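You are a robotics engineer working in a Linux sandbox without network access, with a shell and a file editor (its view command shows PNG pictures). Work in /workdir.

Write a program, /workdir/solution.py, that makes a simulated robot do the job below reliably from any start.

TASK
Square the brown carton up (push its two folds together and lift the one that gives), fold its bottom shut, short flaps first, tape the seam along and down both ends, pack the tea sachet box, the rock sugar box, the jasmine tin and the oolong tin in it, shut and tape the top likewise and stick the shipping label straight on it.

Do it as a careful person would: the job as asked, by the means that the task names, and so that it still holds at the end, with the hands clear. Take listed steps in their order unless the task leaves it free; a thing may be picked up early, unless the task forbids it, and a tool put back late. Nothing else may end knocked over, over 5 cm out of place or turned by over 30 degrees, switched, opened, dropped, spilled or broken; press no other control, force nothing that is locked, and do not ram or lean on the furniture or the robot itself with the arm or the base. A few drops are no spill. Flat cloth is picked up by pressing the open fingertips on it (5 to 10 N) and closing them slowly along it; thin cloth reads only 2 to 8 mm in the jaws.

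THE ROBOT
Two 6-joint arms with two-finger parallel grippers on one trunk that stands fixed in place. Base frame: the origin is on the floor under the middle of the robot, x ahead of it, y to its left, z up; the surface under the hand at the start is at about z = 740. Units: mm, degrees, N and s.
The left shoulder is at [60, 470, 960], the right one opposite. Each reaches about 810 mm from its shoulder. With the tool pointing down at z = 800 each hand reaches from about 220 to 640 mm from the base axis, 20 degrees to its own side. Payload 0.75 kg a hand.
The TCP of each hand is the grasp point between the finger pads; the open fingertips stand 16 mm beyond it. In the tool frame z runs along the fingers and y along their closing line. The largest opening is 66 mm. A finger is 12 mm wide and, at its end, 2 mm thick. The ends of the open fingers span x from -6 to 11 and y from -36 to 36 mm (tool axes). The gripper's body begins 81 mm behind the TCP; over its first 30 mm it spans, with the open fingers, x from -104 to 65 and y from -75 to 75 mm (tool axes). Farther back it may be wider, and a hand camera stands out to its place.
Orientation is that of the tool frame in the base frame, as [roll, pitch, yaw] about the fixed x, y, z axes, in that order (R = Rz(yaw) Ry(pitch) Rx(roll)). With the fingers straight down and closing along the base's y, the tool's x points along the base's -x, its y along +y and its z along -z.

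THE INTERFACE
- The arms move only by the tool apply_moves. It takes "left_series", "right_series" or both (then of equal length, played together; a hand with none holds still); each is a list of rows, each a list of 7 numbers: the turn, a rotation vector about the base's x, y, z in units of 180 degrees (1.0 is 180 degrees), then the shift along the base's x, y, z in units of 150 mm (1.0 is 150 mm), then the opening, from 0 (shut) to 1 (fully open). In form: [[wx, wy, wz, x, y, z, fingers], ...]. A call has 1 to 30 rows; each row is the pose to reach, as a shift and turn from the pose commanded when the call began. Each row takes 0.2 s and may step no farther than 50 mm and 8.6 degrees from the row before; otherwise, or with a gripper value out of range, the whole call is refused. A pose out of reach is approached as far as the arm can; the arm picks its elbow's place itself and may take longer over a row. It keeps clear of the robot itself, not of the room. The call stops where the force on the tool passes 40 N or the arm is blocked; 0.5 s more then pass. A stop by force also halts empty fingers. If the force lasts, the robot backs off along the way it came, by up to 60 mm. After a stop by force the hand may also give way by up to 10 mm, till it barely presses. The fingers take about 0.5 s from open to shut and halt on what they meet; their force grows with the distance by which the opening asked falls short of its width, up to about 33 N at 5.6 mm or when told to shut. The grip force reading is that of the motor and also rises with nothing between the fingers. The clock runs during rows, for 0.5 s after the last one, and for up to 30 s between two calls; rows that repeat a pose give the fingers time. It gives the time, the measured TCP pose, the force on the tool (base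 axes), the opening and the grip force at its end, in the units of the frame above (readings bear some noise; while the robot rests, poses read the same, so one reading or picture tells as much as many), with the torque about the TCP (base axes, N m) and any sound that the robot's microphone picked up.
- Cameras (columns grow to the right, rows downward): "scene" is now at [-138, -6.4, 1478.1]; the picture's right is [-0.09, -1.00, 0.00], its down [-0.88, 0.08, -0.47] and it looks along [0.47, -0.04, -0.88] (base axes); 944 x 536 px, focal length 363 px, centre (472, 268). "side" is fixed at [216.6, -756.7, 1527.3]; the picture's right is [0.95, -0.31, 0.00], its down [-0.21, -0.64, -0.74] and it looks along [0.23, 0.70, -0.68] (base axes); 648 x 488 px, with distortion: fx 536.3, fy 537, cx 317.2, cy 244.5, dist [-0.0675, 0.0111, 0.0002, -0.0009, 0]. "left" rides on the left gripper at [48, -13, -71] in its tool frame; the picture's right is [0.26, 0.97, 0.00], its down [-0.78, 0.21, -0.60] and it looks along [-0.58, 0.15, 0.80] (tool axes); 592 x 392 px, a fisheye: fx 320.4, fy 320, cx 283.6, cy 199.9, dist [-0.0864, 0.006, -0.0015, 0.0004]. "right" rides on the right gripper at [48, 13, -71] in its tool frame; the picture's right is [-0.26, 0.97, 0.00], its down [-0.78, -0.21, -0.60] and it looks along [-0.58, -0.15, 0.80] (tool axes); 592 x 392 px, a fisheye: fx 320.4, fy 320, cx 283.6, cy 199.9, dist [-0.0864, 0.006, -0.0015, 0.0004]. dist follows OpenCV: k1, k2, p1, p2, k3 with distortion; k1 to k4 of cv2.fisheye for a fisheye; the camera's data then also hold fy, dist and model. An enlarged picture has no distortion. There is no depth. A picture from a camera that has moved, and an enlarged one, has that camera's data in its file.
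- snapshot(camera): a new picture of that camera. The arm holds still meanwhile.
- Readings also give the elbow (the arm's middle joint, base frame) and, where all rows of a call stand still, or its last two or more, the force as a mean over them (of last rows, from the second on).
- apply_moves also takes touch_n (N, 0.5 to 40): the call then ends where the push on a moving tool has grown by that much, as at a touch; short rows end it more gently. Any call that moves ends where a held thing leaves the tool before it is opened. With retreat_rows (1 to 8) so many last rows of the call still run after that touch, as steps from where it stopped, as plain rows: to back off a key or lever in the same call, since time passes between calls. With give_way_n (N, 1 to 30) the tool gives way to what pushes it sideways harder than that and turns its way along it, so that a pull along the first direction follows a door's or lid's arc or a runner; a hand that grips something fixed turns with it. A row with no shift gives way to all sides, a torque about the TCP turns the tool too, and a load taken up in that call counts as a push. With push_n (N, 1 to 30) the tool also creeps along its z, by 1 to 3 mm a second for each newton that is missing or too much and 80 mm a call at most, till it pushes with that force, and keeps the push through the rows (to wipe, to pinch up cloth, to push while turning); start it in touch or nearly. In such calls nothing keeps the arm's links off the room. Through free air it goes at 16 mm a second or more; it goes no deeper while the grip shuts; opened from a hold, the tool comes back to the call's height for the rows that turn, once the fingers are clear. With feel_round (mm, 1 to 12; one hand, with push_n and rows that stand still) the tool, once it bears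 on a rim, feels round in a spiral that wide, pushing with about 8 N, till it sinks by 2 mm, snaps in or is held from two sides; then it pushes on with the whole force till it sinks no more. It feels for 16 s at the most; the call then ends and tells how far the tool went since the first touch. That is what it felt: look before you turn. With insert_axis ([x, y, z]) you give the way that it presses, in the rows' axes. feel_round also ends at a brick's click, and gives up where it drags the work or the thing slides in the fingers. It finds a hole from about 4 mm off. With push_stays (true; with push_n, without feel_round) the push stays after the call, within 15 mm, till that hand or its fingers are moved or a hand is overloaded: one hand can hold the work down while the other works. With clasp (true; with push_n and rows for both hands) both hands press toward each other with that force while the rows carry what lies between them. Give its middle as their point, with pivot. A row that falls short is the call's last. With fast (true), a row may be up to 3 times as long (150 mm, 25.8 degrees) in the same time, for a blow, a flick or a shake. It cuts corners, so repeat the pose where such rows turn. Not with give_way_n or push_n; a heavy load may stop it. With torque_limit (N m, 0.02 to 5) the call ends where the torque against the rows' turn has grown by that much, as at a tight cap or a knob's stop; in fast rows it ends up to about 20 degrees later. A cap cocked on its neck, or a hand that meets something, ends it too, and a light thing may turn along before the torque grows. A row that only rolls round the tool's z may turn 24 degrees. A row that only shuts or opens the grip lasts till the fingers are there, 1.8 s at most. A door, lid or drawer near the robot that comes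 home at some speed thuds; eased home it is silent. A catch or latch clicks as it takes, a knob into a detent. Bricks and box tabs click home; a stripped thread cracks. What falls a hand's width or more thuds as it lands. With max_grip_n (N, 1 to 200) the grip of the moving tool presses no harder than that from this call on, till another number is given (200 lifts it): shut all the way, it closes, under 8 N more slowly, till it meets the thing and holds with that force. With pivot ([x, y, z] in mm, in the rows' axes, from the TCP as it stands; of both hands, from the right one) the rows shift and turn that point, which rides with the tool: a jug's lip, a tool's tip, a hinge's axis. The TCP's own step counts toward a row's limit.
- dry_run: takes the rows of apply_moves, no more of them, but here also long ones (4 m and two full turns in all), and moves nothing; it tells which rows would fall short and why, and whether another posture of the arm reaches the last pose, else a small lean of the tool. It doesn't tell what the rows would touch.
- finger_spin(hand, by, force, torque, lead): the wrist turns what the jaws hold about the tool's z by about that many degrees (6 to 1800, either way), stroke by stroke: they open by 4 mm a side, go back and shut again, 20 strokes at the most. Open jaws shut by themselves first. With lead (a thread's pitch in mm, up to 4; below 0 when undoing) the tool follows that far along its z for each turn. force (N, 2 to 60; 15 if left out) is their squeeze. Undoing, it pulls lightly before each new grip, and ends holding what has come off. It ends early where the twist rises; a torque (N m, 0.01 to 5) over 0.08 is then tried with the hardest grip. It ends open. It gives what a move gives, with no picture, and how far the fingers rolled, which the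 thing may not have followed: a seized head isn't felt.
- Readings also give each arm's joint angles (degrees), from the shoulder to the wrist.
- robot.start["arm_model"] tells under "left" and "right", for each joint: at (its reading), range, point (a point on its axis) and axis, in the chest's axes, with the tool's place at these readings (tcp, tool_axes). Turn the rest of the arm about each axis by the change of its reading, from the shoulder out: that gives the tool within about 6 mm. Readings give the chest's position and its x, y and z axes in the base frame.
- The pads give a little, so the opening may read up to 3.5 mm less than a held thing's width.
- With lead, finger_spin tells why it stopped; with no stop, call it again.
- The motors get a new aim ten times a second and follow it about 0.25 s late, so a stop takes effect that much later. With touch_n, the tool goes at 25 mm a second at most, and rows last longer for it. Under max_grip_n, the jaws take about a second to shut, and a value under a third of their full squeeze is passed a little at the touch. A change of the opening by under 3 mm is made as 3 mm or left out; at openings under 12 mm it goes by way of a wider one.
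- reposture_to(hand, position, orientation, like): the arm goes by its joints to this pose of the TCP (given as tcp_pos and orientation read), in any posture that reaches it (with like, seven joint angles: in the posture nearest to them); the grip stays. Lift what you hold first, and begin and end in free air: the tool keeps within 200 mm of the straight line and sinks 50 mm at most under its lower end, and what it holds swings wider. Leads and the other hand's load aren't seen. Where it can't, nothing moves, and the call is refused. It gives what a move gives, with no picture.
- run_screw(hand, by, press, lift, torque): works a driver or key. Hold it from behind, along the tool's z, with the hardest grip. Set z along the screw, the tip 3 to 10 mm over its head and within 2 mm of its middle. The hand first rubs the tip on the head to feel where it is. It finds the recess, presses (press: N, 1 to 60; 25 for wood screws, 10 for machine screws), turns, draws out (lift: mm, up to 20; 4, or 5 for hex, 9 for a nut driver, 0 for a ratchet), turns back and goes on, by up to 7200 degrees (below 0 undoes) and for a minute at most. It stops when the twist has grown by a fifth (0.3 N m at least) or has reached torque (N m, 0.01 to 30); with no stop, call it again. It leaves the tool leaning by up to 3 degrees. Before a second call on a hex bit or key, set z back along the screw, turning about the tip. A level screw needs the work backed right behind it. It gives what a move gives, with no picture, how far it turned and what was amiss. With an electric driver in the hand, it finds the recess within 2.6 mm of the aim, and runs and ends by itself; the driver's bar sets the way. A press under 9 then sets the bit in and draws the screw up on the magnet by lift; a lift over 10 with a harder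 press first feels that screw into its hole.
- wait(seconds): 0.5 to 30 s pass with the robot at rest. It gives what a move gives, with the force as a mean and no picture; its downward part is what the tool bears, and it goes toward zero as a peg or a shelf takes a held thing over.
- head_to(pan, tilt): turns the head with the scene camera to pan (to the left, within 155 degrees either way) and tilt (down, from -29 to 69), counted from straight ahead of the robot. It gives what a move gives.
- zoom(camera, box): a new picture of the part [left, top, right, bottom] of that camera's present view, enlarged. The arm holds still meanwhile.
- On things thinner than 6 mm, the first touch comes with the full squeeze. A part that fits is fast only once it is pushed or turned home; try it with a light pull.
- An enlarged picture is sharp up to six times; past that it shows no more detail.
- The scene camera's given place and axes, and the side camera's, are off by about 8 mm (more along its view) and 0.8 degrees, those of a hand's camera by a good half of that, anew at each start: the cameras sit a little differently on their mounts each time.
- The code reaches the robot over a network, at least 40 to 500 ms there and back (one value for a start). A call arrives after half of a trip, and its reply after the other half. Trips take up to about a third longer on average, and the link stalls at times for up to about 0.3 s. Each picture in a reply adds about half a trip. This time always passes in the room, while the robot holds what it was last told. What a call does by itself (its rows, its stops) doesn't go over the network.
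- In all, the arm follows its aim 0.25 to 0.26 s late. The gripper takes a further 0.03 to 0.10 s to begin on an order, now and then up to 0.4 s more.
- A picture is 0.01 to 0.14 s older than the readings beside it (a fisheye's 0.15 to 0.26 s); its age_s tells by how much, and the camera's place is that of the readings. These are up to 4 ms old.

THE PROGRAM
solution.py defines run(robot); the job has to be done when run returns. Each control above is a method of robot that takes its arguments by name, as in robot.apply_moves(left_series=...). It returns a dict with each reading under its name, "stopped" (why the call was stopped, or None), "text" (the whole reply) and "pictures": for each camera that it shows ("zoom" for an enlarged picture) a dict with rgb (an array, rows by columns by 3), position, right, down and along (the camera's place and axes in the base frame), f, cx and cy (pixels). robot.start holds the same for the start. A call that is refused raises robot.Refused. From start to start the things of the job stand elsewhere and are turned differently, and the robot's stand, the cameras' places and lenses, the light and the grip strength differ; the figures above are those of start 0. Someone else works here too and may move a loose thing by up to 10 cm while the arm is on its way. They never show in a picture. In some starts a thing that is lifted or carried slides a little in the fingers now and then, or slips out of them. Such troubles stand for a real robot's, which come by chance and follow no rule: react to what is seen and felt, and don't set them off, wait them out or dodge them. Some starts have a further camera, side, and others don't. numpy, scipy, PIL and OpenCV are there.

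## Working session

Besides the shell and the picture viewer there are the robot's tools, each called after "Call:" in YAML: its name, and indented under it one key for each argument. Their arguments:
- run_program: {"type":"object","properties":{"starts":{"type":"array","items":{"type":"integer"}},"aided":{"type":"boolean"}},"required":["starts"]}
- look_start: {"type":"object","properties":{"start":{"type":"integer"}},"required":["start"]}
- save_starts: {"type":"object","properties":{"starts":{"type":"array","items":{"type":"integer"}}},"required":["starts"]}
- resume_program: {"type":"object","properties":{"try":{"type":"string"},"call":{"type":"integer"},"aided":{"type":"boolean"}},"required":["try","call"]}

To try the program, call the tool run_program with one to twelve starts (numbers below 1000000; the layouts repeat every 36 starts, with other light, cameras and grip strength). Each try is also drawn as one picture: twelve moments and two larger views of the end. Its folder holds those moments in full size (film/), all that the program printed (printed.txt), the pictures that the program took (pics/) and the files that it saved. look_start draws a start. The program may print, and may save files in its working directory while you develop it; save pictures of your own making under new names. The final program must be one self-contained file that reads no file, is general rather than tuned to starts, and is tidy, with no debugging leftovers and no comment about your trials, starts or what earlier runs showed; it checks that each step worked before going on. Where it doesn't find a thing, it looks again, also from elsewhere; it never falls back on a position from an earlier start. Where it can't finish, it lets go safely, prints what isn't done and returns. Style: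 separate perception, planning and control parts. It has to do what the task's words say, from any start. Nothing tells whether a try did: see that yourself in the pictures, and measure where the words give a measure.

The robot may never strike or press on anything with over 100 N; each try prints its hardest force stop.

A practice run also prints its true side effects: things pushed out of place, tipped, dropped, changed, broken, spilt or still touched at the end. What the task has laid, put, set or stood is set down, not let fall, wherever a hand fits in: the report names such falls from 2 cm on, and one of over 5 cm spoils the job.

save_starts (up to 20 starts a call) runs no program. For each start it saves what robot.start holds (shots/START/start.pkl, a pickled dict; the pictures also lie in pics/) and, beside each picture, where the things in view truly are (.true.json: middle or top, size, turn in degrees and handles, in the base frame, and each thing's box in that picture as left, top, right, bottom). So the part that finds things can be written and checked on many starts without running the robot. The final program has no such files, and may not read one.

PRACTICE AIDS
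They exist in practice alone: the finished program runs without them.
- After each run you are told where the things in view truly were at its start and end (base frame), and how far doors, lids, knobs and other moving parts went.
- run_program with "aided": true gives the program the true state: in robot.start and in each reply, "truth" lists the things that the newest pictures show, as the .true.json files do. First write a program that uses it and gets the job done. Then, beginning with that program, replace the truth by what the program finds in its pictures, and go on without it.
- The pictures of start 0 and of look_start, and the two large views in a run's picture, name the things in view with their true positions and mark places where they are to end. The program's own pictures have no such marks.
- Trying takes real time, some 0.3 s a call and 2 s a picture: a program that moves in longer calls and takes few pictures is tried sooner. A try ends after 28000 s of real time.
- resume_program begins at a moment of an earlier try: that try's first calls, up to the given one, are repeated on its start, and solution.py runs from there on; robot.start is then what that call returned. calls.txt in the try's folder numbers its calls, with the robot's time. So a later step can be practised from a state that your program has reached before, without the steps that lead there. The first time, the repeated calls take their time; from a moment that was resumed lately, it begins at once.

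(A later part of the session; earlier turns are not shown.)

```bash
cd /workdir; wc -l src/*; cat tmp/mock_all.txt | cut -c1-160 | head -60; ps aux | grep mock | head
```

```text
   202 src/a_geom.py
   275 src/b_control.py
   155 src/c_camera.py
   144 src/d_shapes.py
   154 src/e_fit.py
   268 src/e_seek.py
   156 src/f_room.py
   637 src/g_ways.py
   164 src/h_crew.py
   753 src/i_job.py
   174 src/z_dev.py
  3082 total
0 ok calls 623 rows 7261 cpu 64 shut_bottom/arms:-0 splay/arms:-8 shut_top/arms:-1  square(375,0,0)!0.5 stand_(350,-20,142) S150 turn_o(350,-20,90) turn_o(350,-
1 ok calls 604 rows 7032 cpu 64 shut_bottom/arms:-0 splay/arms:-8 shut_top/arms:-1  square(375,0,0)!0.5 stand_(350,-20,142) S150 turn_o(350,-20,90) turn_o(370,-
2 ok calls 641 rows 7504 cpu 80 shut_bottom/arms:-0 splay/arms:-8 shut_top/arms:-1  square(375,0,0)!0.5 stand_(350,-20,142) S150 turn_o(350,-20,90) turn_o(350,-
3 ok calls 579 rows 6735 cpu 110 shut_bottom/arms:-0 splay/arms:-8 shut_top/arms:-1  square(360,70,0)!0.4 stand_(350,-20,142) S150 turn_o(330,45,78)!0.4 turn_o(
4 ok calls 597 rows 6960 cpu 194 shut_bottom/arms:-0 splay/arms:-8 shut_top/arms:-1  square(375,0,0)!0.5 stand_(350,-20,142) S150 turn_o(350,-20,90) turn_o(350,
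5 ok calls 568 rows 6666 cpu 169 shut_bottom/arms:-0 splay/arms:-8 shut_top/arms:-1 tape/feeder:-3  square(375,0,0)!0.5 stand_(350,-20,142) S150 turn_o(330,-20,
6 ok calls 602 rows 7048 cpu 164 shut_bottom/arms:-0 splay/arms:-8 shut_top/arms:-1  square(375,0,0)!0.5 stand_(350,-20,142) S150 turn_o(350,-20,90) turn_o(350,
7 ok calls 601 rows 7009 cpu 129 shut_bottom/arms:-0 splay/arms:-8 shut_top/arms:-1  square(375,0,0)!0.5 stand_(350,-20,142) S150 turn_o(350,-20,90) turn_o(350,
8 ok calls 585 rows 6860 cpu 89 shut_bottom/arms:-0 splay/arms:-8 shut_top/arms:-1  square(375,0,0)!0.5 stand_(350,-20,142) S150 turn_o(350,-20,90) turn_o(350,-
9 ok calls 612 rows 7184 cpu 137 shut_bottom/arms:-0 splay/arms:-8 shut_top/arms:-1  square(360,20,0)!0.5 stand_(350,-20,142) S150 turn_o(350,20,78)!0.4 turn_o(
10 ok calls 586 rows 6730 cpu 112 shut_bottom/arms:-0 splay/arms:-8 shut_top/arms:-1  square(375,0,0)!0.5 stand_(350,-20,142) S150 turn_o(350,-20,90) turn_o(350
11 ok calls 586 rows 6818 cpu 101 shut_bottom/arms:-0 splay/arms:-8 shut_top/arms:-1 tape/feeder:-3  square(375,0,0)!0.5 stand_(350,0,142) S150 turn_o(330,-20,9
12 ok calls 582 rows 6714 cpu 105 shut_bottom/arms:-0 splay/arms:-8 shut_top/arms:-1  square(375,0,0)!0.5 stand_(350,-20,142) S150 turn_o(350,-20,90) turn_o(350
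13 ok calls 624 rows 7281 cpu 105 shut_bottom/arms:-0 splay/arms:-8 shut_top/arms:-1  square(375,0,0)!0.5 stand_(350,-20,142) S150 turn_o(350,-20,90) turn_o(350
14 ok calls 625 rows 7151 cpu 103 shut_bottom/arms:-0 splay/arms:-8 shut_top/arms:-1  square(375,0,0)!0.5 stand_(350,-20,142) S150 turn_o(350,-20,90) turn_o(350
15 ok calls 631 rows 7235 cpu 123 shut_bottom/arms:-0 splay/arms:-8 shut_top/arms:-1  square(375,0,0)!0.5 stand_(350,-20,142) S150 turn_o(350,-20,90) turn_o(350
16 ok calls 605 rows 7009 cpu 153 shut_bottom/arms:-0 splay/arms:-8 shut_top/arms:-1  square(375,0,0)!0.5 stand_(350,-20,142) S150 turn_o(350,-20,90) turn_o(350
17 ok calls 613 rows 7166 cpu 153 shut_bottom/arms:-0 splay/arms:-8 shut_top/arms:-1  square(375,0,0)!0.5 stand_(350,-20,142) S150 turn_o(350,-20,90) turn_o(350
18 ok calls 606 rows 7021 cpu 90 shut_bottom/arms:-0 splay/arms:-8 shut_top/arms:-1  square(360,0,0)!0.5 stand_(350,-20,142) S150 turn_o(305,-20,90) turn_o(350,
19 ok calls 617 rows 7168 cpu 98 shut_bottom/arms:-0 splay/arms:-8 shut_top/arms:-1  square(375,0,0)!0.5 stand_(350,-20,142) S150 turn_o(350,-20,90) turn_o(370,
20 ok calls 598 rows 6941 cpu 82 shut_bottom/arms:-0 splay/arms:-8 shut_top/arms:-1  square(375,0,0)!0.5 stand_(350,-20,142) S150 turn_o(350,-20,90) turn_o(350,
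21 ok calls 611 rows 7117 cpu 64 shut_bottom/arms:-0 splay/arms:-8 shut_top/arms:-1  square(375,0,0)!0.5 stand_(370,-20,142) S150 turn_o(370,-20,90) turn_o(390,
22 ok calls 581 rows 6823 cpu 82 shut_bottom/arms:-0 splay/arms:-8 shut_top/arms:-1  square(375,0,0)!0.5 stand_(350,-20,142) S150 turn_o(350,-20,90) turn_o(350,
23 ok calls 581 rows 6783 cpu 114 shut_bottom/arms:-0 splay/arms:-8 shut_top/arms:-1  square(375,0,0)!0.5 stand_(335,-20,135) S150 turn_o(350,-20,90)!0.8 turn_o
24 ok calls 600 rows 6968 cpu 78 shut_bottom/arms:-0 splay/arms:-8 shut_top/arms:-1 tape/feeder:-1  square(375,0,0)!0.5 stand_(350,-20,142) S150 turn_o(370,70,9
25 ok calls 600 rows 6947 cpu 67 shut_bottom/arms:-0 splay/arms:-8 shut_top/arms:-1  square(375,0,0)!0.5 stand_(350,-20,142) S150 turn_o(350,-20,90) turn_o(350,
26 ok calls 580 rows 6856 cpu 109 shut_bottom/arms:-0 splay/arms:-8 shut_top/arms:-1  square(375,0,0)!0.5 stand_(320,-20,135) S142 turn_o(350,-20,90) turn_o(350
27 ok calls 556 rows 6481 cpu 97 shut_bottom/arms:-0 splay/arms:-8 shut_top/arms:-1  square(375,0,0)!0.5 stand_(350,-20,142) S150 turn_o(350,-20,90) turn_o(350,
28 ok calls 599 rows 6865 cpu 78 shut_bottom/arms:-0 splay/arms:-8 shut_top/arms:-1  square(375,0,0)!0.5 stand_(350,-20,142) S150 turn_o(350,-20,90) turn_o(350,
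29 ok calls 605 rows 6956 cpu 78 shut_bottom/arms:-0 splay/arms:-8 shut_top/arms:-1  square(375,0,0)!0.5 stand_(350,-20,142) S150 turn_o(350,-20,90) turn_o(350,
30 ok calls 623 rows 7432 cpu 95 shut_bottom/arms:-0 splay/arms:-8 shut_top/arms:-1  square(360,0,0)!0.5 stand_(308,-20,135) S142 turn_o(350,-20,90) turn_o(350,
31 ok calls 600 rows 6879 cpu 77 shut_bottom/arms:-0 splay/arms:-8 shut_top/arms:-1  square(375,0,0)!0.5 stand_(350,-20,142) S150 turn_o(350,0,90) turn_o(350,0,
32 ok calls 605 rows 7070 cpu 70 shut_bottom/arms:-0 splay/arms:-8 shut_top/arms:-1  square(360,0,0)!0.5 stand_(350,-20,142) S150 turn_o(350,0,78)!0.4 turn_o(35
33 ok calls 582 rows 6681 cpu 62 shut_bottom/arms:-0 splay/arms:-8 shut_top/arms:-1  square(375,0,0)!0.5 stand_(350,-20,142) S150 turn_o(350,-20,90) turn_o(370,
34 ok calls 606 rows 7007 cpu 73 shut_bottom/arms:-0 splay/arms:-8 shut_top/arms:-1  square(375,0,0)!0.5 stand_(350,-20,142) S150 turn_o(350,-20,90) turn_o(350,
35 ok calls 605 rows 7137 cpu 69 shut_bottom/arms:-0 splay/arms:-8 shut_top/arms:-1  square(375,0,0)!0.5 stand_(350,-20,152) S142 turn_o(350,-20,90) turn_o(350,
agent    18455  0.0  0.0   4320  2656 ?        S    02:41   0:00 grep mock
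```

```bash
cd /workdir; cat src/i_job.py
```

```text
# ======================================================================================
# The job: its steps
# ======================================================================================

# Where the carton may stand for each part of the work: values of x, of y and of its heading, the best ones first.
SQUARING_PLACES = (375, 395, 360), (0, -20, 20, 45, 70), (0, 10, -10, -20)
WORK_PLACES = (350, 370, 335, 320, 308), (-20, 0, -40, 20, -60, 45, 65), (142, 135, 152, 128, 161)
FLIP_PLACES = (350, 370, 330, 390, 310), (-20, 0, 20, 45), (85, 78, 92)
FLIPPED_PLACES = (350, 370, 330, 305, 280), (-20, 0, 20, 45, 70), (90, 78, 66)
OPEN_PLACES = (340, 355, 370, 325), (25, 40, 10, 55, -10), (134, 142, 124)
LABEL_PLACES = (350, 370, 330, 310), (-20, 10, -50, 40, 65), (142, 130, 154, 115)
SETTING = 3  # seconds for which a crease is held bent, so that it springs back less


class Job(Crew):
    """Each step first looks at how things stand, so that it can be tried again; it raises Trouble if it fails."""

    def __init__(self, robot):
        super().__init__(robot)
        self.held = {}  # for each hand that carries something, its name and how it lies in the tool
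        self.packed, self.pulled = [], []
        self.roller = None  # gives the right hand's goal for a station of the tape's run
        self.crowding = 0  # how far the goods may lie in the way, where the table is small

    def steps(self):
        return [('look the table over', self.survey), ('clear the goods out of the way', self.clear_table),
                ('square the carton up', self.square_up), ('stand it bottom up', self.stand_up),
                ('fold its bottom shut', self.shut_bottom), ('tape the bottom', self.tape),
                ('turn the carton upright', self.turn_over), ('open its top wide', self.splay),
                ('pack the goods', self.pack), ('shut the top', self.shut_top), ('tape the top', self.tape),
                ('stick the label on', self.label), ('take the hands away', self.park)]

    def persist(self, step, tries=5):
        for left in reversed(range(tries)):
            try:
                return step()
            except Trouble:
                self.withdraw()
                if not left:
                    raise

    def withdraw(self):
        """Frees the hands after a mishap; only the tape gun and the label stay in theirs."""
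        for hand in (RIGHT, LEFT):
            name, filled = self.held.get(hand, [None])[0], self.motion[hand].opening > 10
            if name in GOODS and filled:
                self.motion.feel(hand, -Z, 250, step=6)
            if name != LABEL and not (name == GUN and filled):
                self.held.pop(hand, None)
                self.loads.pop(hand, None)
            self.back_off(hand)

    def give_up(self):
        if self.held.get(RIGHT, [None])[0] == GUN:
            with contextlib.suppress(Trouble):
                self.persist(self.lay_gun_down, 2)
        with contextlib.suppress(Trouble):
            self.park()

    def take(self, hand, name, held, balls):
        self.held[hand], self.loads[hand] = (name, held), balls

    def release(self, hand, opening):
        self.motion.grip(hand, opening, max_grip_n=200)
        self.held.pop(hand, None)
        self.loads.pop(hand, None)

    def check_width(self, hand, width, what, within=6):
        if abs(self.motion[hand].opening - width) > within:
            raise Trouble(f'the {hand} hand does not hold the {what}')

    def check_arrival(self, *hands, within=10):
        if any(np.linalg.norm(self.motion[hand].miss()) > within for hand in hands):
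            raise Trouble('a hand was held back')

    # ---- The goods

    def unpacked(self):
        return [name for name in GOODS if name not in self.packed]

    def pick_up(self, hand, name, held):
        grasp = holding(self.world[name], held, FULL_OPENING)
        self.motion.go(hand, raised(grasp, 45))
        self.motion.settle(hand)
        self.motion.go(hand, grasp, step=10, free=False)
        self.check_arrival(hand)
        self.motion.grip(hand, 0, max_grip_n=12)
        self.check_width(hand, width_in(held), name)
        self.take(hand, name, held, cover([held]))
        self.motion.shift(hand, Z * 62, step=15)

    def put_down(self, hand, goal):
        name, held = self.held[hand]
        self.motion.go(hand, raised(goal, 48))
        self.motion.go(hand, goal, step=8, free=False)
        self.check_width(hand, width_in(held), name)
        self.world[name] = Pose(self.motion[hand].p, goal.R).place(held)
        self.release(hand, min(width_in(held) + 9, FULL_OPENING))
        self.motion.shift(hand, Z * 52, step=15)

    def stow(self, name):
        hand, held, target = self.approach(name, partial(removals, self.world, name, self.crowding),
                                           lambda option: [carrying(option[0], self.world[name], *option[1:])])
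        self.pick_up(hand, name, held)
        end = raised(holding(target, held), 2)
        self.motion.go(hand, raised(end, 60), step=18)
        self.put_down(hand, end)
        self.world[name] = target

    def drag(self, ways, force=6):
        """Sets the fingertips on what lies under them, and draws that along."""
        motion, pressed = self.motion, {}
        for hand, (_, first, *others), *_ in ways:
            motion.go(hand, raised(first, 14))
            if not motion.feel(hand, -Z, 24, point=HEEL):
                raise Trouble('there is nothing under the fingers')
            level = (motion[hand].at(HEEL) - first.p - first.R @ HEEL)[2]
            pressed[hand] = [raised(goal, level)._replace(force=-Z * force) for goal in (first, *others)]
            motion.go(hand, pressed[hand][0], free=False)
        motion.move(pressed, step=10, turn=3, free=False)
        motion.move({hand: [motion.shifted(hand, Z * up, force=NO_FORCE) for up in (0, 50)] for hand in pressed}, step=15)

    def pull(self, name):
        shift, lean = self.approach(name, partial(pulls, self.world, name), lambda pull: [pulling(self.world[name], *pull)])
        self.drag([pulling(self.world[name], shift, lean)], min(7 + 4 * self.pulled.count(name), 15))
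        self.pulled.append(name)
        self.world[name] = self.world[name]._replace(p=self.world[name].p + shift)

    def clear_table(self):
        """Brings the goods that are still to be packed to where they are handy but not in the way."""
        for _ in range(14):
            for name in self.take_stock(GUN, FEEDER, *self.unpacked()):
                self.locate(name)
            self.packed += [name for name in self.unpacked() if self.world.in_box(self.world[name].p)]
            astray = [name for name in self.unpacked() if not is_stowed(self.world[name], self.crowding, 12)]
            if not astray:
                return
            astray.sort(key=lambda name: -self.world[name].p[1])
            if name := next((name for name in astray if any(removals(self.world, name, self.crowding))), None):
                self.stow(name)
            elif name := next((name for name in astray if any(pulls(self.world, name))), None):
                self.pull(name)
            elif isinstance(carton := self.world[CARTON], Box) and self.make_room(carton, astray[0]):
                continue
            else:
                self.crowding = min(self.crowding + 20, 60)
        raise Trouble('the goods are still in the way')

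    def make_room(self, box, name):
        """Takes the carton away from one of the goods that has fallen beside it. Says whether it did."""
        def gap(place):
            return stacked(place.blocks()).distance(self.world.corners(name)).min()

        free = sorted(safe_places(self.world, box, (*WORK_PLACES[:2], [box.yaw])), key=gap, reverse=True)
        free = [place for place in free if gap(place) > gap(box) + 20]
        if gap(box) > 130 or not free:
            return False
        self.inspect(self.lead_box(choose(free, lambda place: leading_ways(box, place, flap_grips(box)[0]),
                                          self.world.blocks(CARTON, *self.packed), 0.5)))
        return True

    # ---- Erecting the carton

    def square_up(self):
        self.clear_table()
        for height in (5.8, 6.5, 5.2, 7.3, 5.8, 8):
            if is_flat(self.inspect(loose=20)):
                self.bring_carton(SQUARING_PLACES, squaring_ways)
            else:
                self.nudge_back()
            if self.world[CARTON].opened > 78:
                return
            self.approach(CARTON, lambda: [None], lambda _: each_hand(beside_folds(self.world[CARTON], 14, 60)))
            tube = self.world[CARTON]
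            if hold := self.push_folds(tube, height) if is_flat(tube) else self.meet_folds(tube):
                self.raise_fold(tube, *hold)
                self.world[CARTON] = tube.slid(SQUARING_SLIDE)._replace(opened=85)
        raise Trouble('the folds do not give')

    def nudge_back(self):
        """Pushes the opened carton back to the right, if it has slid too far for what is to follow."""
        tube = self.world[CARTON]
        ways_for = squaring_ways if tube.opened <= 78 else partial(standing_ways, box=STANDING_PLACES[0])
        blocks = self.world.blocks(CARTON)
        if not rate_all(ways_for(tube), blocks) and (
                by := choose(range(0, 210, 30), lambda by: ways_for(tube.slid(-by)), blocks, 0.3, -1)):
            self.approach(CARTON, lambda: [None], lambda _: [nudging(self.world[CARTON], by)])
            self.motion.go(LEFT, *nudging(self.world[CARTON], by).goals[1:], step=10)
            self.inspect(self.world[CARTON].slid(-by))

    def span(self, tube):
        return (self.motion[LEFT].at(TOE) - self.motion[RIGHT].at(TOE)) @ tube.left

    def close_on_folds(self, tube, height):
        """The left fingertips stand on the table; the right ones, at this height, slide the carton up to them."""
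        motion, arm = self.motion, self.motion[RIGHT]
        motion.together(beside_folds(tube, 10, 15))
        for hand in HANDS:
            motion.feel(hand, -Z, 25)
        tips = {hand: motion[hand].at(TOE) for hand in HANDS}
        motion.together({LEFT: at_fold(LEFT, tube, tips[LEFT], -Z * 4), RIGHT: at_fold(RIGHT, tube, tips[RIGHT] + Z * 11)},
                        free=False)
        for inward in np.arange(0, 42, 3.5):
            motion.go(RIGHT, at_fold(RIGHT, tube, tips[RIGHT] + tube.left * inward + Z * height), free=False)
            miss = arm.miss(TOE)
            if self.span(tube) < 369 and miss @ tube.left > 4 or self.span(tube) < 355:
                break
            arm.steer(0.7 * (miss if self.span(tube) > 371 else Z * miss[2]))
        return {hand: tip + tube.left * (tube.left @ (motion[hand].at(TOE) - tip)) + Z * height * (hand == RIGHT)
                for hand, tip in tips.items()}

    def push_folds(self, tube, height):
        """Pushes the folds together and lifts the right one. If it gives, returns the foot and the hinge for raising it."""
        motion, left = self.motion, tube.left
        tips = self.close_on_folds(tube, height)

        def pushing(force):
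            return {hand: at_fold(hand, tube, tips[hand], -left * OUTWARD[hand] * force - Z * 5 * (hand == LEFT))
                    for hand in HANDS}

        force = felt = 0
        while felt < 26 and force < 36 and self.span(tube) > 353:
            force += np.clip(28 - felt, 2, 8)
            motion.together(pushing(force), free=False)
            felt = (motion[LEFT].force - motion[RIGHT].force) @ left / 2
        if self.span(tube) > 353:
            hinge = tips[RIGHT] + left * 150
            motion.go(RIGHT, on_arc(tube, hinge, 16, left * force), step=6, free=False)
            if self.span(tube) > 335:
                return motion[LEFT].at(TOE), hinge
        motion.move({hand: [motion.shifted(hand, by, force=NO_FORCE) for by in (Z * 0, Z * 25 + left * OUTWARD[hand] * 20)]
                     for hand in HANDS}, step=8)

    def meet_folds(self, tube):
        self.motion.together(beside_folds(tube, 14, 10))
        self.motion.together(beside_folds(tube, 2, 6), step=6, free=False)
        return tube.at(112, 6), tube.at(-112, 8)

    def raise_fold(self, tube, foot, hinge):
        """Raises the right fold, and bends the walls on so far that they spring back to square."""
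        motion, left = self.motion, tube.left
        motion.together(*[raising_fold(tube, foot, hinge, angle) for angle in (24, 32, 45, 58, 70, 80) if angle > tube.opened],
                        step=8, free=False)
        motion.go(RIGHT, on_arc(tube, hinge, 90, left * 2 - Z * 11), step=8, free=False)
        motion.go(LEFT, motion.shifted(LEFT, left * 50 + Z * 5, force=NO_FORCE), step=6)
        motion.shift(LEFT, Z * 150 + left * 20)
        motion.go(RIGHT, *[on_arc(tube, hinge, angle, (left * cos(angle) - Z * sin(angle)) * 7 - Z * 4)
                           for angle in (105, 120, 133, 142)], step=8, free=False)
        motion.rest(SETTING)
        motion.go(RIGHT, *[on_arc(tube, hinge, angle, up=(142 - angle) * 0.15) for angle in (130, 115, 100, 85)], step=8, free=False)
        motion.shift(RIGHT, Z * 60)

    def stand_up(self):
        """Tilts the carton up by its short flaps; that ends close to the robot, so it is then carried to its work place."""
        if isinstance(self.inspect(), Box):
            return
        self.square_up()
        box = self.approach(CARTON, lambda: STANDING_PLACES, lambda box: standing_ways(self.world[CARTON], box))
        motion, tube = self.motion, self.world[CARTON]
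        place, _ = self.best_place(safe_places(self.world, box, WORK_PLACES), [
            lambda place, wish=wish: leading_ways(box, place, BY_BOTH_ENDS) + wish(place) for wish in BOTTOM_WISHES])
        poses, ways = standing_up(tube, box), leading_ways(box, place, BY_BOTH_ENDS)
        try:
            motion.together(pinching_ends(poses[0], 50, 68, 8))
            motion.together(pinching_ends(poses[0], 50), step=12, free=False)
            motion.together(*[pinching_ends(poses[0], opening) for opening in (12, 0, 0)], free=False)
            for hand in HANDS:
                self.check_width(hand, BOARD, 'flap', 3)
            motion.together(*[pinching_ends(pose, 0) for pose in poses[1:]], step=16, turn=4.5, free=False)
            for hand, goals, *_ in ways:
                motion.grip(hand, 26)
                self.pinch(hand, goals[1]._replace(opening=26))
            self.lead(ways)
        except Trouble:
            self.withdraw()
        if not isinstance(self.inspect(place, box, tube), Box):
            raise Trouble('the carton does not stand')

    # ---- Moving the carton

    def best_place(self, candidates, wishes, getting_there=lambda place: []):
        """A place with room for the ways that the first wish gives, else the second, and so on; and that wish."""
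        blocks = self.world.blocks(CARTON, *self.packed)
        for least, wish in itertools.product((0.55, 0), wishes):
< truncated lines 287-460 >
...n(LEFT, goals[-1])
        self.packed.append(name)
        if berth.shoved:
            motion.go(LEFT, *shoving(box, berth.shoved), step=9, free=False)
            self.world[name] = self.world[name]._replace(p=at_height(box.at(np.sign(berth.shoved) * 82), self.world[name].p[2]))
        motion.go(LEFT, goals[1]._replace(opening=None), goals[0]._replace(opening=None), step=18)

    def shut_top(self):
        """The short flaps spring up, so the right hand's rail holds them down till the far long flap is over them."""
        if self.inspect(loose=15).is_shut:
            return
        if self.world[CARTON].far < 33:
            self.bring_carton(WORK_PLACES, *TOP_WISHES)
            self.fold_short_flaps(58)
        self.approach(CARTON, lambda: [None], lambda _: shutting_ways(self.world[CARTON]), *self.packed)
        motion, box = self.motion, self.world[CARTON]
        motion.go(LEFT, far_flap(box, box.far, 32))
        motion.go(RIGHT, railing(box, 105))
        motion.settle(RIGHT)
        motion.go(RIGHT, railing(box, 50), railing(box, 25, 3), railing(box, 15, 5), railing(box, 4, 7), step=8, free=False)
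        motion.go(LEFT, *[far_flap(box, angle) for angle in np.linspace(box.far, 50, 5)], step=10, free=False)
        self.check_arrival(LEFT, within=24)
        motion.go(RIGHT, railing(box, 15, back=5), railing(box, 50, back=35), railing(box, 80, back=110), step=10)
        motion.go(LEFT, far_flap(box, 70), far_flap(box, 90, force=10), step=10, free=False)
        self.check_arrival(LEFT, within=24)
        self.world[CARTON] = box.folded(88, 88, 90, box.near)
        self.begin(shutting_ways(box)[2:], CARTON, *self.packed)
        motion.go(RIGHT, near_flap(box, box.near, 35))
        motion.go(RIGHT, *[near_flap(box, angle) for angle in np.linspace(box.near, 70, 6)], near_flap(box, 90, force=10),
                  step=10, free=False)
        self.check_arrival(RIGHT, within=24)
        motion.together(*[{LEFT: far_flap(box, *station), RIGHT: near_flap(box, *station)} for station in LEAVING_FLAP], step=10)
        self.check_long_flaps(box, 47)

    # ---- The tape

    def take_gun(self):
        for _ in range(3):
            gun = self.locate(GUN)
            if any(rate(fetching(gun, *option), self.world.blocks(GUN))[0] > 0.2 for option in FETCHES):
                break
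            self.return_gun()
        option = self.approach(GUN, lambda: FETCHES, lambda option: [fetching(self.world[GUN], *option)])
        motion, goals = self.motion, fetching(self.world[GUN], *option).goals
        for goal in goals[1:3]:
            motion.go(RIGHT, goal, step=12)
            motion.settle(RIGHT)
        self.check_arrival(RIGHT)
        motion.go(RIGHT, *[goals[2]._replace(opening=opening) for opening in (25, 0, 0)], free=False, max_grip_n=200)
        self.check_width(RIGHT, 22, GUN, 4)
        self.take(RIGHT, GUN, GUN_HELD, gun_balls(GUN_HELD))
        motion.go(RIGHT, *goals[3:], step=15, free=False)

    def return_gun(self):
        """Brings a gun that lies awkwardly, as after a fall, back toward where it was first seen."""
        def way(option):
            return returning(self.world[GUN], self.first_seen[GUN], *option)

        goals = way(self.approach(GUN, lambda: GUN_RETURNS, lambda option: [way(option)], enough=0.6)).goals
        self.motion.go(RIGHT, goals[1], step=12, free=False)
        self.motion.grip(RIGHT, 0, max_grip_n=200)
        self.check_width(RIGHT, 24, GUN, 8)
        self.motion.go(RIGHT, *goals[2:-1], step=12, turn=4, free=False)
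        self.release(RIGHT, 44)
        self.motion.go(RIGHT, goals[-1], step=15)
        self.park()

    def gauge_gun(self):
        """Looks how the gun lies in the hand, as it can slide and turn there."""
        arm, held = self.motion[RIGHT], self.held[RIGHT][1]
        self.check_width(RIGHT, 22, GUN, 5)
        tool = Pose(arm.p, arm.R)
        pictures = self.sight.pictures(tool.at(*held.p), 190, [RIGHT])
        held = find_gun_in_hand(pictures, tool, held, self.world.blocks(GUN)) or held
        self.take(RIGHT, GUN, held, gun_balls(held))
        return held

    def aim_gun(self, box, stations):
        """Makes up for the gun's turn in the hand as far as the arm can then still follow the stations."""
        held = self.gauge_gun()
        for share in (1, 0.7, 0.4, 0):
            self.roller = partial(rolling, box, eased(held, share))
            if self.motion.reaches({RIGHT: [self.roller(*station) for station in stations]}):
                return
        raise Unreachable('the tape gun has turned too far in the hand')

    def roll(self, stations, normal, force, sunk=0):
        """Runs the roller along a face and presses on it, making up for the tape's drag and the grip's give."""
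        arm = self.motion[RIGHT]
        for station in stations:
            goal = self.roller(*station)
            for _ in range(3):
                self.motion.go(RIGHT, goal._replace(p=goal.p - normal * sunk, force=-normal * force),
                               step=6, turn=3.5, free=False)
                miss = arm.miss(goal.point)
                sunk = np.clip(sunk + 0.7 * miss @ normal, -8, 18)
                arm.steer(0.7 * (miss - normal * (miss @ normal)))
                if np.linalg.norm(miss) < 7:
                    break
            if np.linalg.norm(miss) > 14:
                raise Trouble('the tape gun is off its track')
        return sunk

    def swing_gun(self, box, stations, trim):
        """Takes the roller through the air; of what was steered since the trim was taken, only the sideways part stays."""
        arm = self.motion[RIGHT]
        arm.steer(trim - arm.trim[0] + box.across * ((arm.trim[0] - trim) @ box.across))
        self.motion.go(RIGHT, *[self.roller(*station) for station in stations], step=8, turn=4, free=False)

    def tape(self):
        if RIGHT in self.held:
            self.lay_gun_down()
        if self.is_taped():
            return
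        self.bring_carton(WORK_PLACES, *TAPING_WISHES)
        self.take_gun()
        motion, held = self.motion, self.gauge_gun()
        slant = self.approach(CARTON, lambda: SLANTS, lambda slant: taping_ways(self.world[CARTON], slant, held),
                              GUN, *self.packed, enough=0.45)
        box = self.world[CARTON]
        motion.go(LEFT, astride(box, 75))
        motion.settle(LEFT)
        self.loads[LEFT] = NO_BALLS
        motion.go(LEFT, *[astride(box, *station) for station in PRESSING_FLAPS], step=8, free=False)
        self.check_arrival(LEFT, within=12)
        self.world[CARTON] = box.folded(90, 90, 90, 90)
        box = self.locate(CARTON)
        self.run_tape(box, slant)
        motion.go(LEFT, motion.shifted(LEFT, Z * 70, force=NO_FORCE), step=10)
        del self.loads[LEFT]
        self.begin([Way(RIGHT, [self.roller(-250, 110, 100)], bend=-1)], GUN)
        self.lay_gun_down()
        if not self.is_taped():
            raise Trouble('the tape does not run along the seam and down both ends')

    def is_taped(self):
        box = self.inspect(loose=(1, 1, 20, 20))
        near, = self.close_pictures(CARTON)
        if min(box.far, box.near) < 80 or not (tape_shown(near, box, 0) and tape_shown(near, box, 1)):
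            return False
        options = itertools.product((35, 50), (0, 25, -25, 45), (0, 90, -90, 180))
        option = choose(options, lambda option: [Way(RIGHT, [viewing_end(box, *option)] * 2)], self.world.blocks())
        self.begin([Way(RIGHT, [viewing_end(box, *option)] * 2)])
        return tape_shown(self.sight.picture(self.sight.shot(RIGHT)), box, -1)

    def run_tape(self, box, slant):
        """Up one end, along the seam and down the other end, where the tape is cut."""
        motion = self.motion
        trim = self.start_tape(box, slant)
        self.swing_gun(box, over_edge(slant), trim)
        self.aim_gun(box, from_edge(box))
        self.roll(over_edge(slant)[-1:], NO_FORCE, 0)
        sunk = self.roll(FIRST_HALF, Z, 7)
        motion.go(LEFT, motion.shifted(LEFT, Z * 45, force=NO_FORCE), step=10)
        motion.go(LEFT, motion.shifted(LEFT, box.across * 110 + Z * 10), beside_tape(box, 40))
        motion.go(LEFT, beside_tape(box, 2), beside_tape(box, 0, 12), step=8, free=False)
        self.roll(SECOND_HALF, Z, 7, sunk)
        self.swing_gun(box, OFF_EDGE, trim)
        self.roll(OFF_EDGE[-1:], NO_FORCE, 0)
        sunk = self.roll(down_end(box), box.along, 6)
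        motion.sounds.clear()
        for cut in CUTS:
            sunk = self.roll([cut], box.along, 4, sunk)
            if 'snap' in motion.sounds:
                break
        self.swing_gun(box, AFTER_END[:1], trim)
        motion.go(RIGHT, *[self.roller(*station) for station in AFTER_END[1:]])

    def start_tape(self, box, slant):
        """Rolls up the first end, harder each time, till the tape is heard to run. Returns the arm's trim in free air."""
        motion, (off, near) = self.motion, before_end(slant)
        motion.go(RIGHT, *[rolling(box, self.held[RIGHT][1], *station) for station in (ABOVE_END, off)])
        for force in (6.5, 8, 9.5):
            self.aim_gun(box, [near, *up_end(slant), *over_edge(slant)])
            motion.go(RIGHT, self.roller(*near))
            motion.settle(RIGHT, within=2)
            trim = motion[RIGHT].trim[0]
            motion.sounds.clear()
            self.roll_up(box, slant, force)
            if 'rip' in motion.sounds:
                return trim
            self.swing_gun(box, [(-140, -15, slant), off], trim)
        raise Trouble('the tape does not stick')

    def roll_up(self, box, slant, force):
        """Rolls up the first end till the roller is close under the edge."""
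        arm, sunk = self.motion[RIGHT], self.roll(up_end(slant)[:1], -box.along, force)
        wall = box.local(arm.at(arm.goal.point))[0]
        sunk = self.roll(up_end(slant)[1:], -box.along, force, sunk)
        for _ in range(3):
            along, _, up = box.local(arm.at(arm.goal.point))
            drop = roller_drop(slant, along - wall)
            if up - drop > -24:
                break
            sunk = self.roll([(-AT_END, drop - 17, slant)], -box.along, force, sunk)

    def lay_gun_down(self):
        motion, place, held = self.motion, self.world[GUN], self.gauge_gun()

        def way(option):
            share, turn, lean, spin = option
            goals = raising(place._replace(R=rot(Z, turn) @ place.R), eased(held, share), lean, spin, 0)[::-1]
            return Way(RIGHT, goals + [raised(goals[-1], 75)._replace(opening=50)], gun_balls(held), -1)

        options = itertools.product((1, 0.6), (0, 8, -8, 18, -18), (16, 10), (-45, -25, -65))
        goals = way(option := choose(options, lambda option: [way(option)], self.world.blocks(GUN), 0.6)).goals
        self.begin([way(option)], GUN)
        motion.settle(RIGHT)
        motion.go(RIGHT, *goals[1:-1], step=15, free=False)
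        motion.grip(RIGHT, 30)
        self.release(RIGHT, 50)
        motion.go(RIGHT, goals[-1], step=20)
        self.locate(GUN, [RIGHT])

    # ---- The label

    def label(self):
        motion, box = self.motion, self.inspect(loose=0.1)
        if RIGHT in self.held or not self.label_shown(box):
            if RIGHT not in self.held:
                self.take_label()
            self.lay_label()
            box = self.world[CARTON]
        else:
            self.begin([dabbing_way(box)], CARTON, *self.packed)
            self.dab(box, (40, 0), (0, 0))
        self.dab(box, *DABS)
        motion.go(LEFT, motion.shifted(LEFT, Z * 80, force=NO_FORCE))
        box = self.inspect(loose=0.1)
        label = self.label_shown(box)
        if not label or abs(wrap(heading(label.R[:, 0]) - box.yaw)) > 6:
            raise Trouble('the label does not lie straight on the carton')

    def label_shown(self, box):
        return find_label(self.close_pictures(CARTON), label_on(box), 0.1)

    def take_label(self):
        world, blocks = self.world, self.world.blocks(CARTON, *self.packed)
        grips = [grip for grip in LABEL_GRIPS if rate(peeling_way(world, grip), blocks)[0] > 0]
        grips.sort(key=lambda grip: rate_all(labelling_ways(world, grip, world[CARTON]), blocks) <= 0.7)
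        self.bring_carton(LABEL_PLACES, *[partial(labelling_ways, world, grip) for grip in grips or LABEL_GRIPS[:1]])
        grip = self.approach(FEEDER, lambda: LABEL_GRIPS, lambda grip: labelling_ways(world, grip, world[CARTON])[:2],
                             CARTON, *self.packed)
        motion, at = self.motion, partial(at_feeder, self.world[FEEDER], grip)
        motion.go(RIGHT, at(-25, 3, 30))
        motion.settle(RIGHT)
        motion.go(RIGHT, at(13, -1, 30), step=10)
        motion.settle(RIGHT)
        motion.go(RIGHT, at(13, 3, 12), at(13, 9, 0), at(13, 9, 0), free=False, max_grip_n=200)
        self.check_width(RIGHT, 0, LABEL, 3.5)
        self.take(RIGHT, LABEL, grip, vec((0, 0, 45, 45), (0, 0, 80, 45)))
        motion.go(RIGHT, at(9, 20, 0), at(0, 60, 0), at(-20, 130, 0), step=8, free=False)

    def lay_label(self):
        """Lets the label's free end down first; the left hand holds that while the right one lets go."""
        motion, grip = self.motion, self.held[RIGHT][1]
        self.approach(CARTON, lambda: [None], lambda _: [laying_way(self.world[CARTON], grip)], *self.packed)
        box = self.world[CARTON]
        motion.go(RIGHT, laying(box, grip, *LAYING[0]))
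        motion.settle(RIGHT)
        wanted = label_on(box, *LAYING[0], 35)
        found = find_label(self.close_pictures(CARTON), wanted, 8)
        self.held.pop(RIGHT)
        self.loads[RIGHT] = NO_BALLS
        if found is None:
            raise Trouble('the label is not in the hand')
        aim = offset_against(box, wanted, found)
        motion.go(RIGHT, laying(aim, grip, *LAYING[0]), step=6)
        motion.go(RIGHT, *[laying(aim, grip, *station) for station in LAYING[1:]], step=6, free=False)
        self.begin([dabbing_way(box)], CARTON, *self.packed)
        self.dab(box, (40, 0), (0, 0))
        self.release(RIGHT, 10)
        motion.go(RIGHT, *[laying(aim, grip, *station, 10) for station in LEAVING_LABEL], step=8, free=False)
        self.park(RIGHT)

    def dab(self, box, *spots):
        """Presses on these spots of the label in turn, as wiping would push the carton along."""
        for spot in spots:
            lifted = raised(self.motion[LEFT].goal, 14)._replace(force=NO_FORCE)
            self.motion.go(LEFT, lifted, dabbing(box, *spot, 14))
            self.motion.go(LEFT, dabbing(box, *spot, 2), dabbing(box, *spot, 0, 6), step=6, free=False)


def run(robot):
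    job = Job(robot)
    steps = job.steps()
    for index, (_, step) in enumerate(steps):
        try:
            job.persist(step)
        except Trouble as trouble:
            job.give_up()
            print(f'Stopped, as {trouble}. Not done: ' + '; '.join(name for name, _ in steps[index:]))
            return
    print('The carton is packed, taped and labelled.')
```

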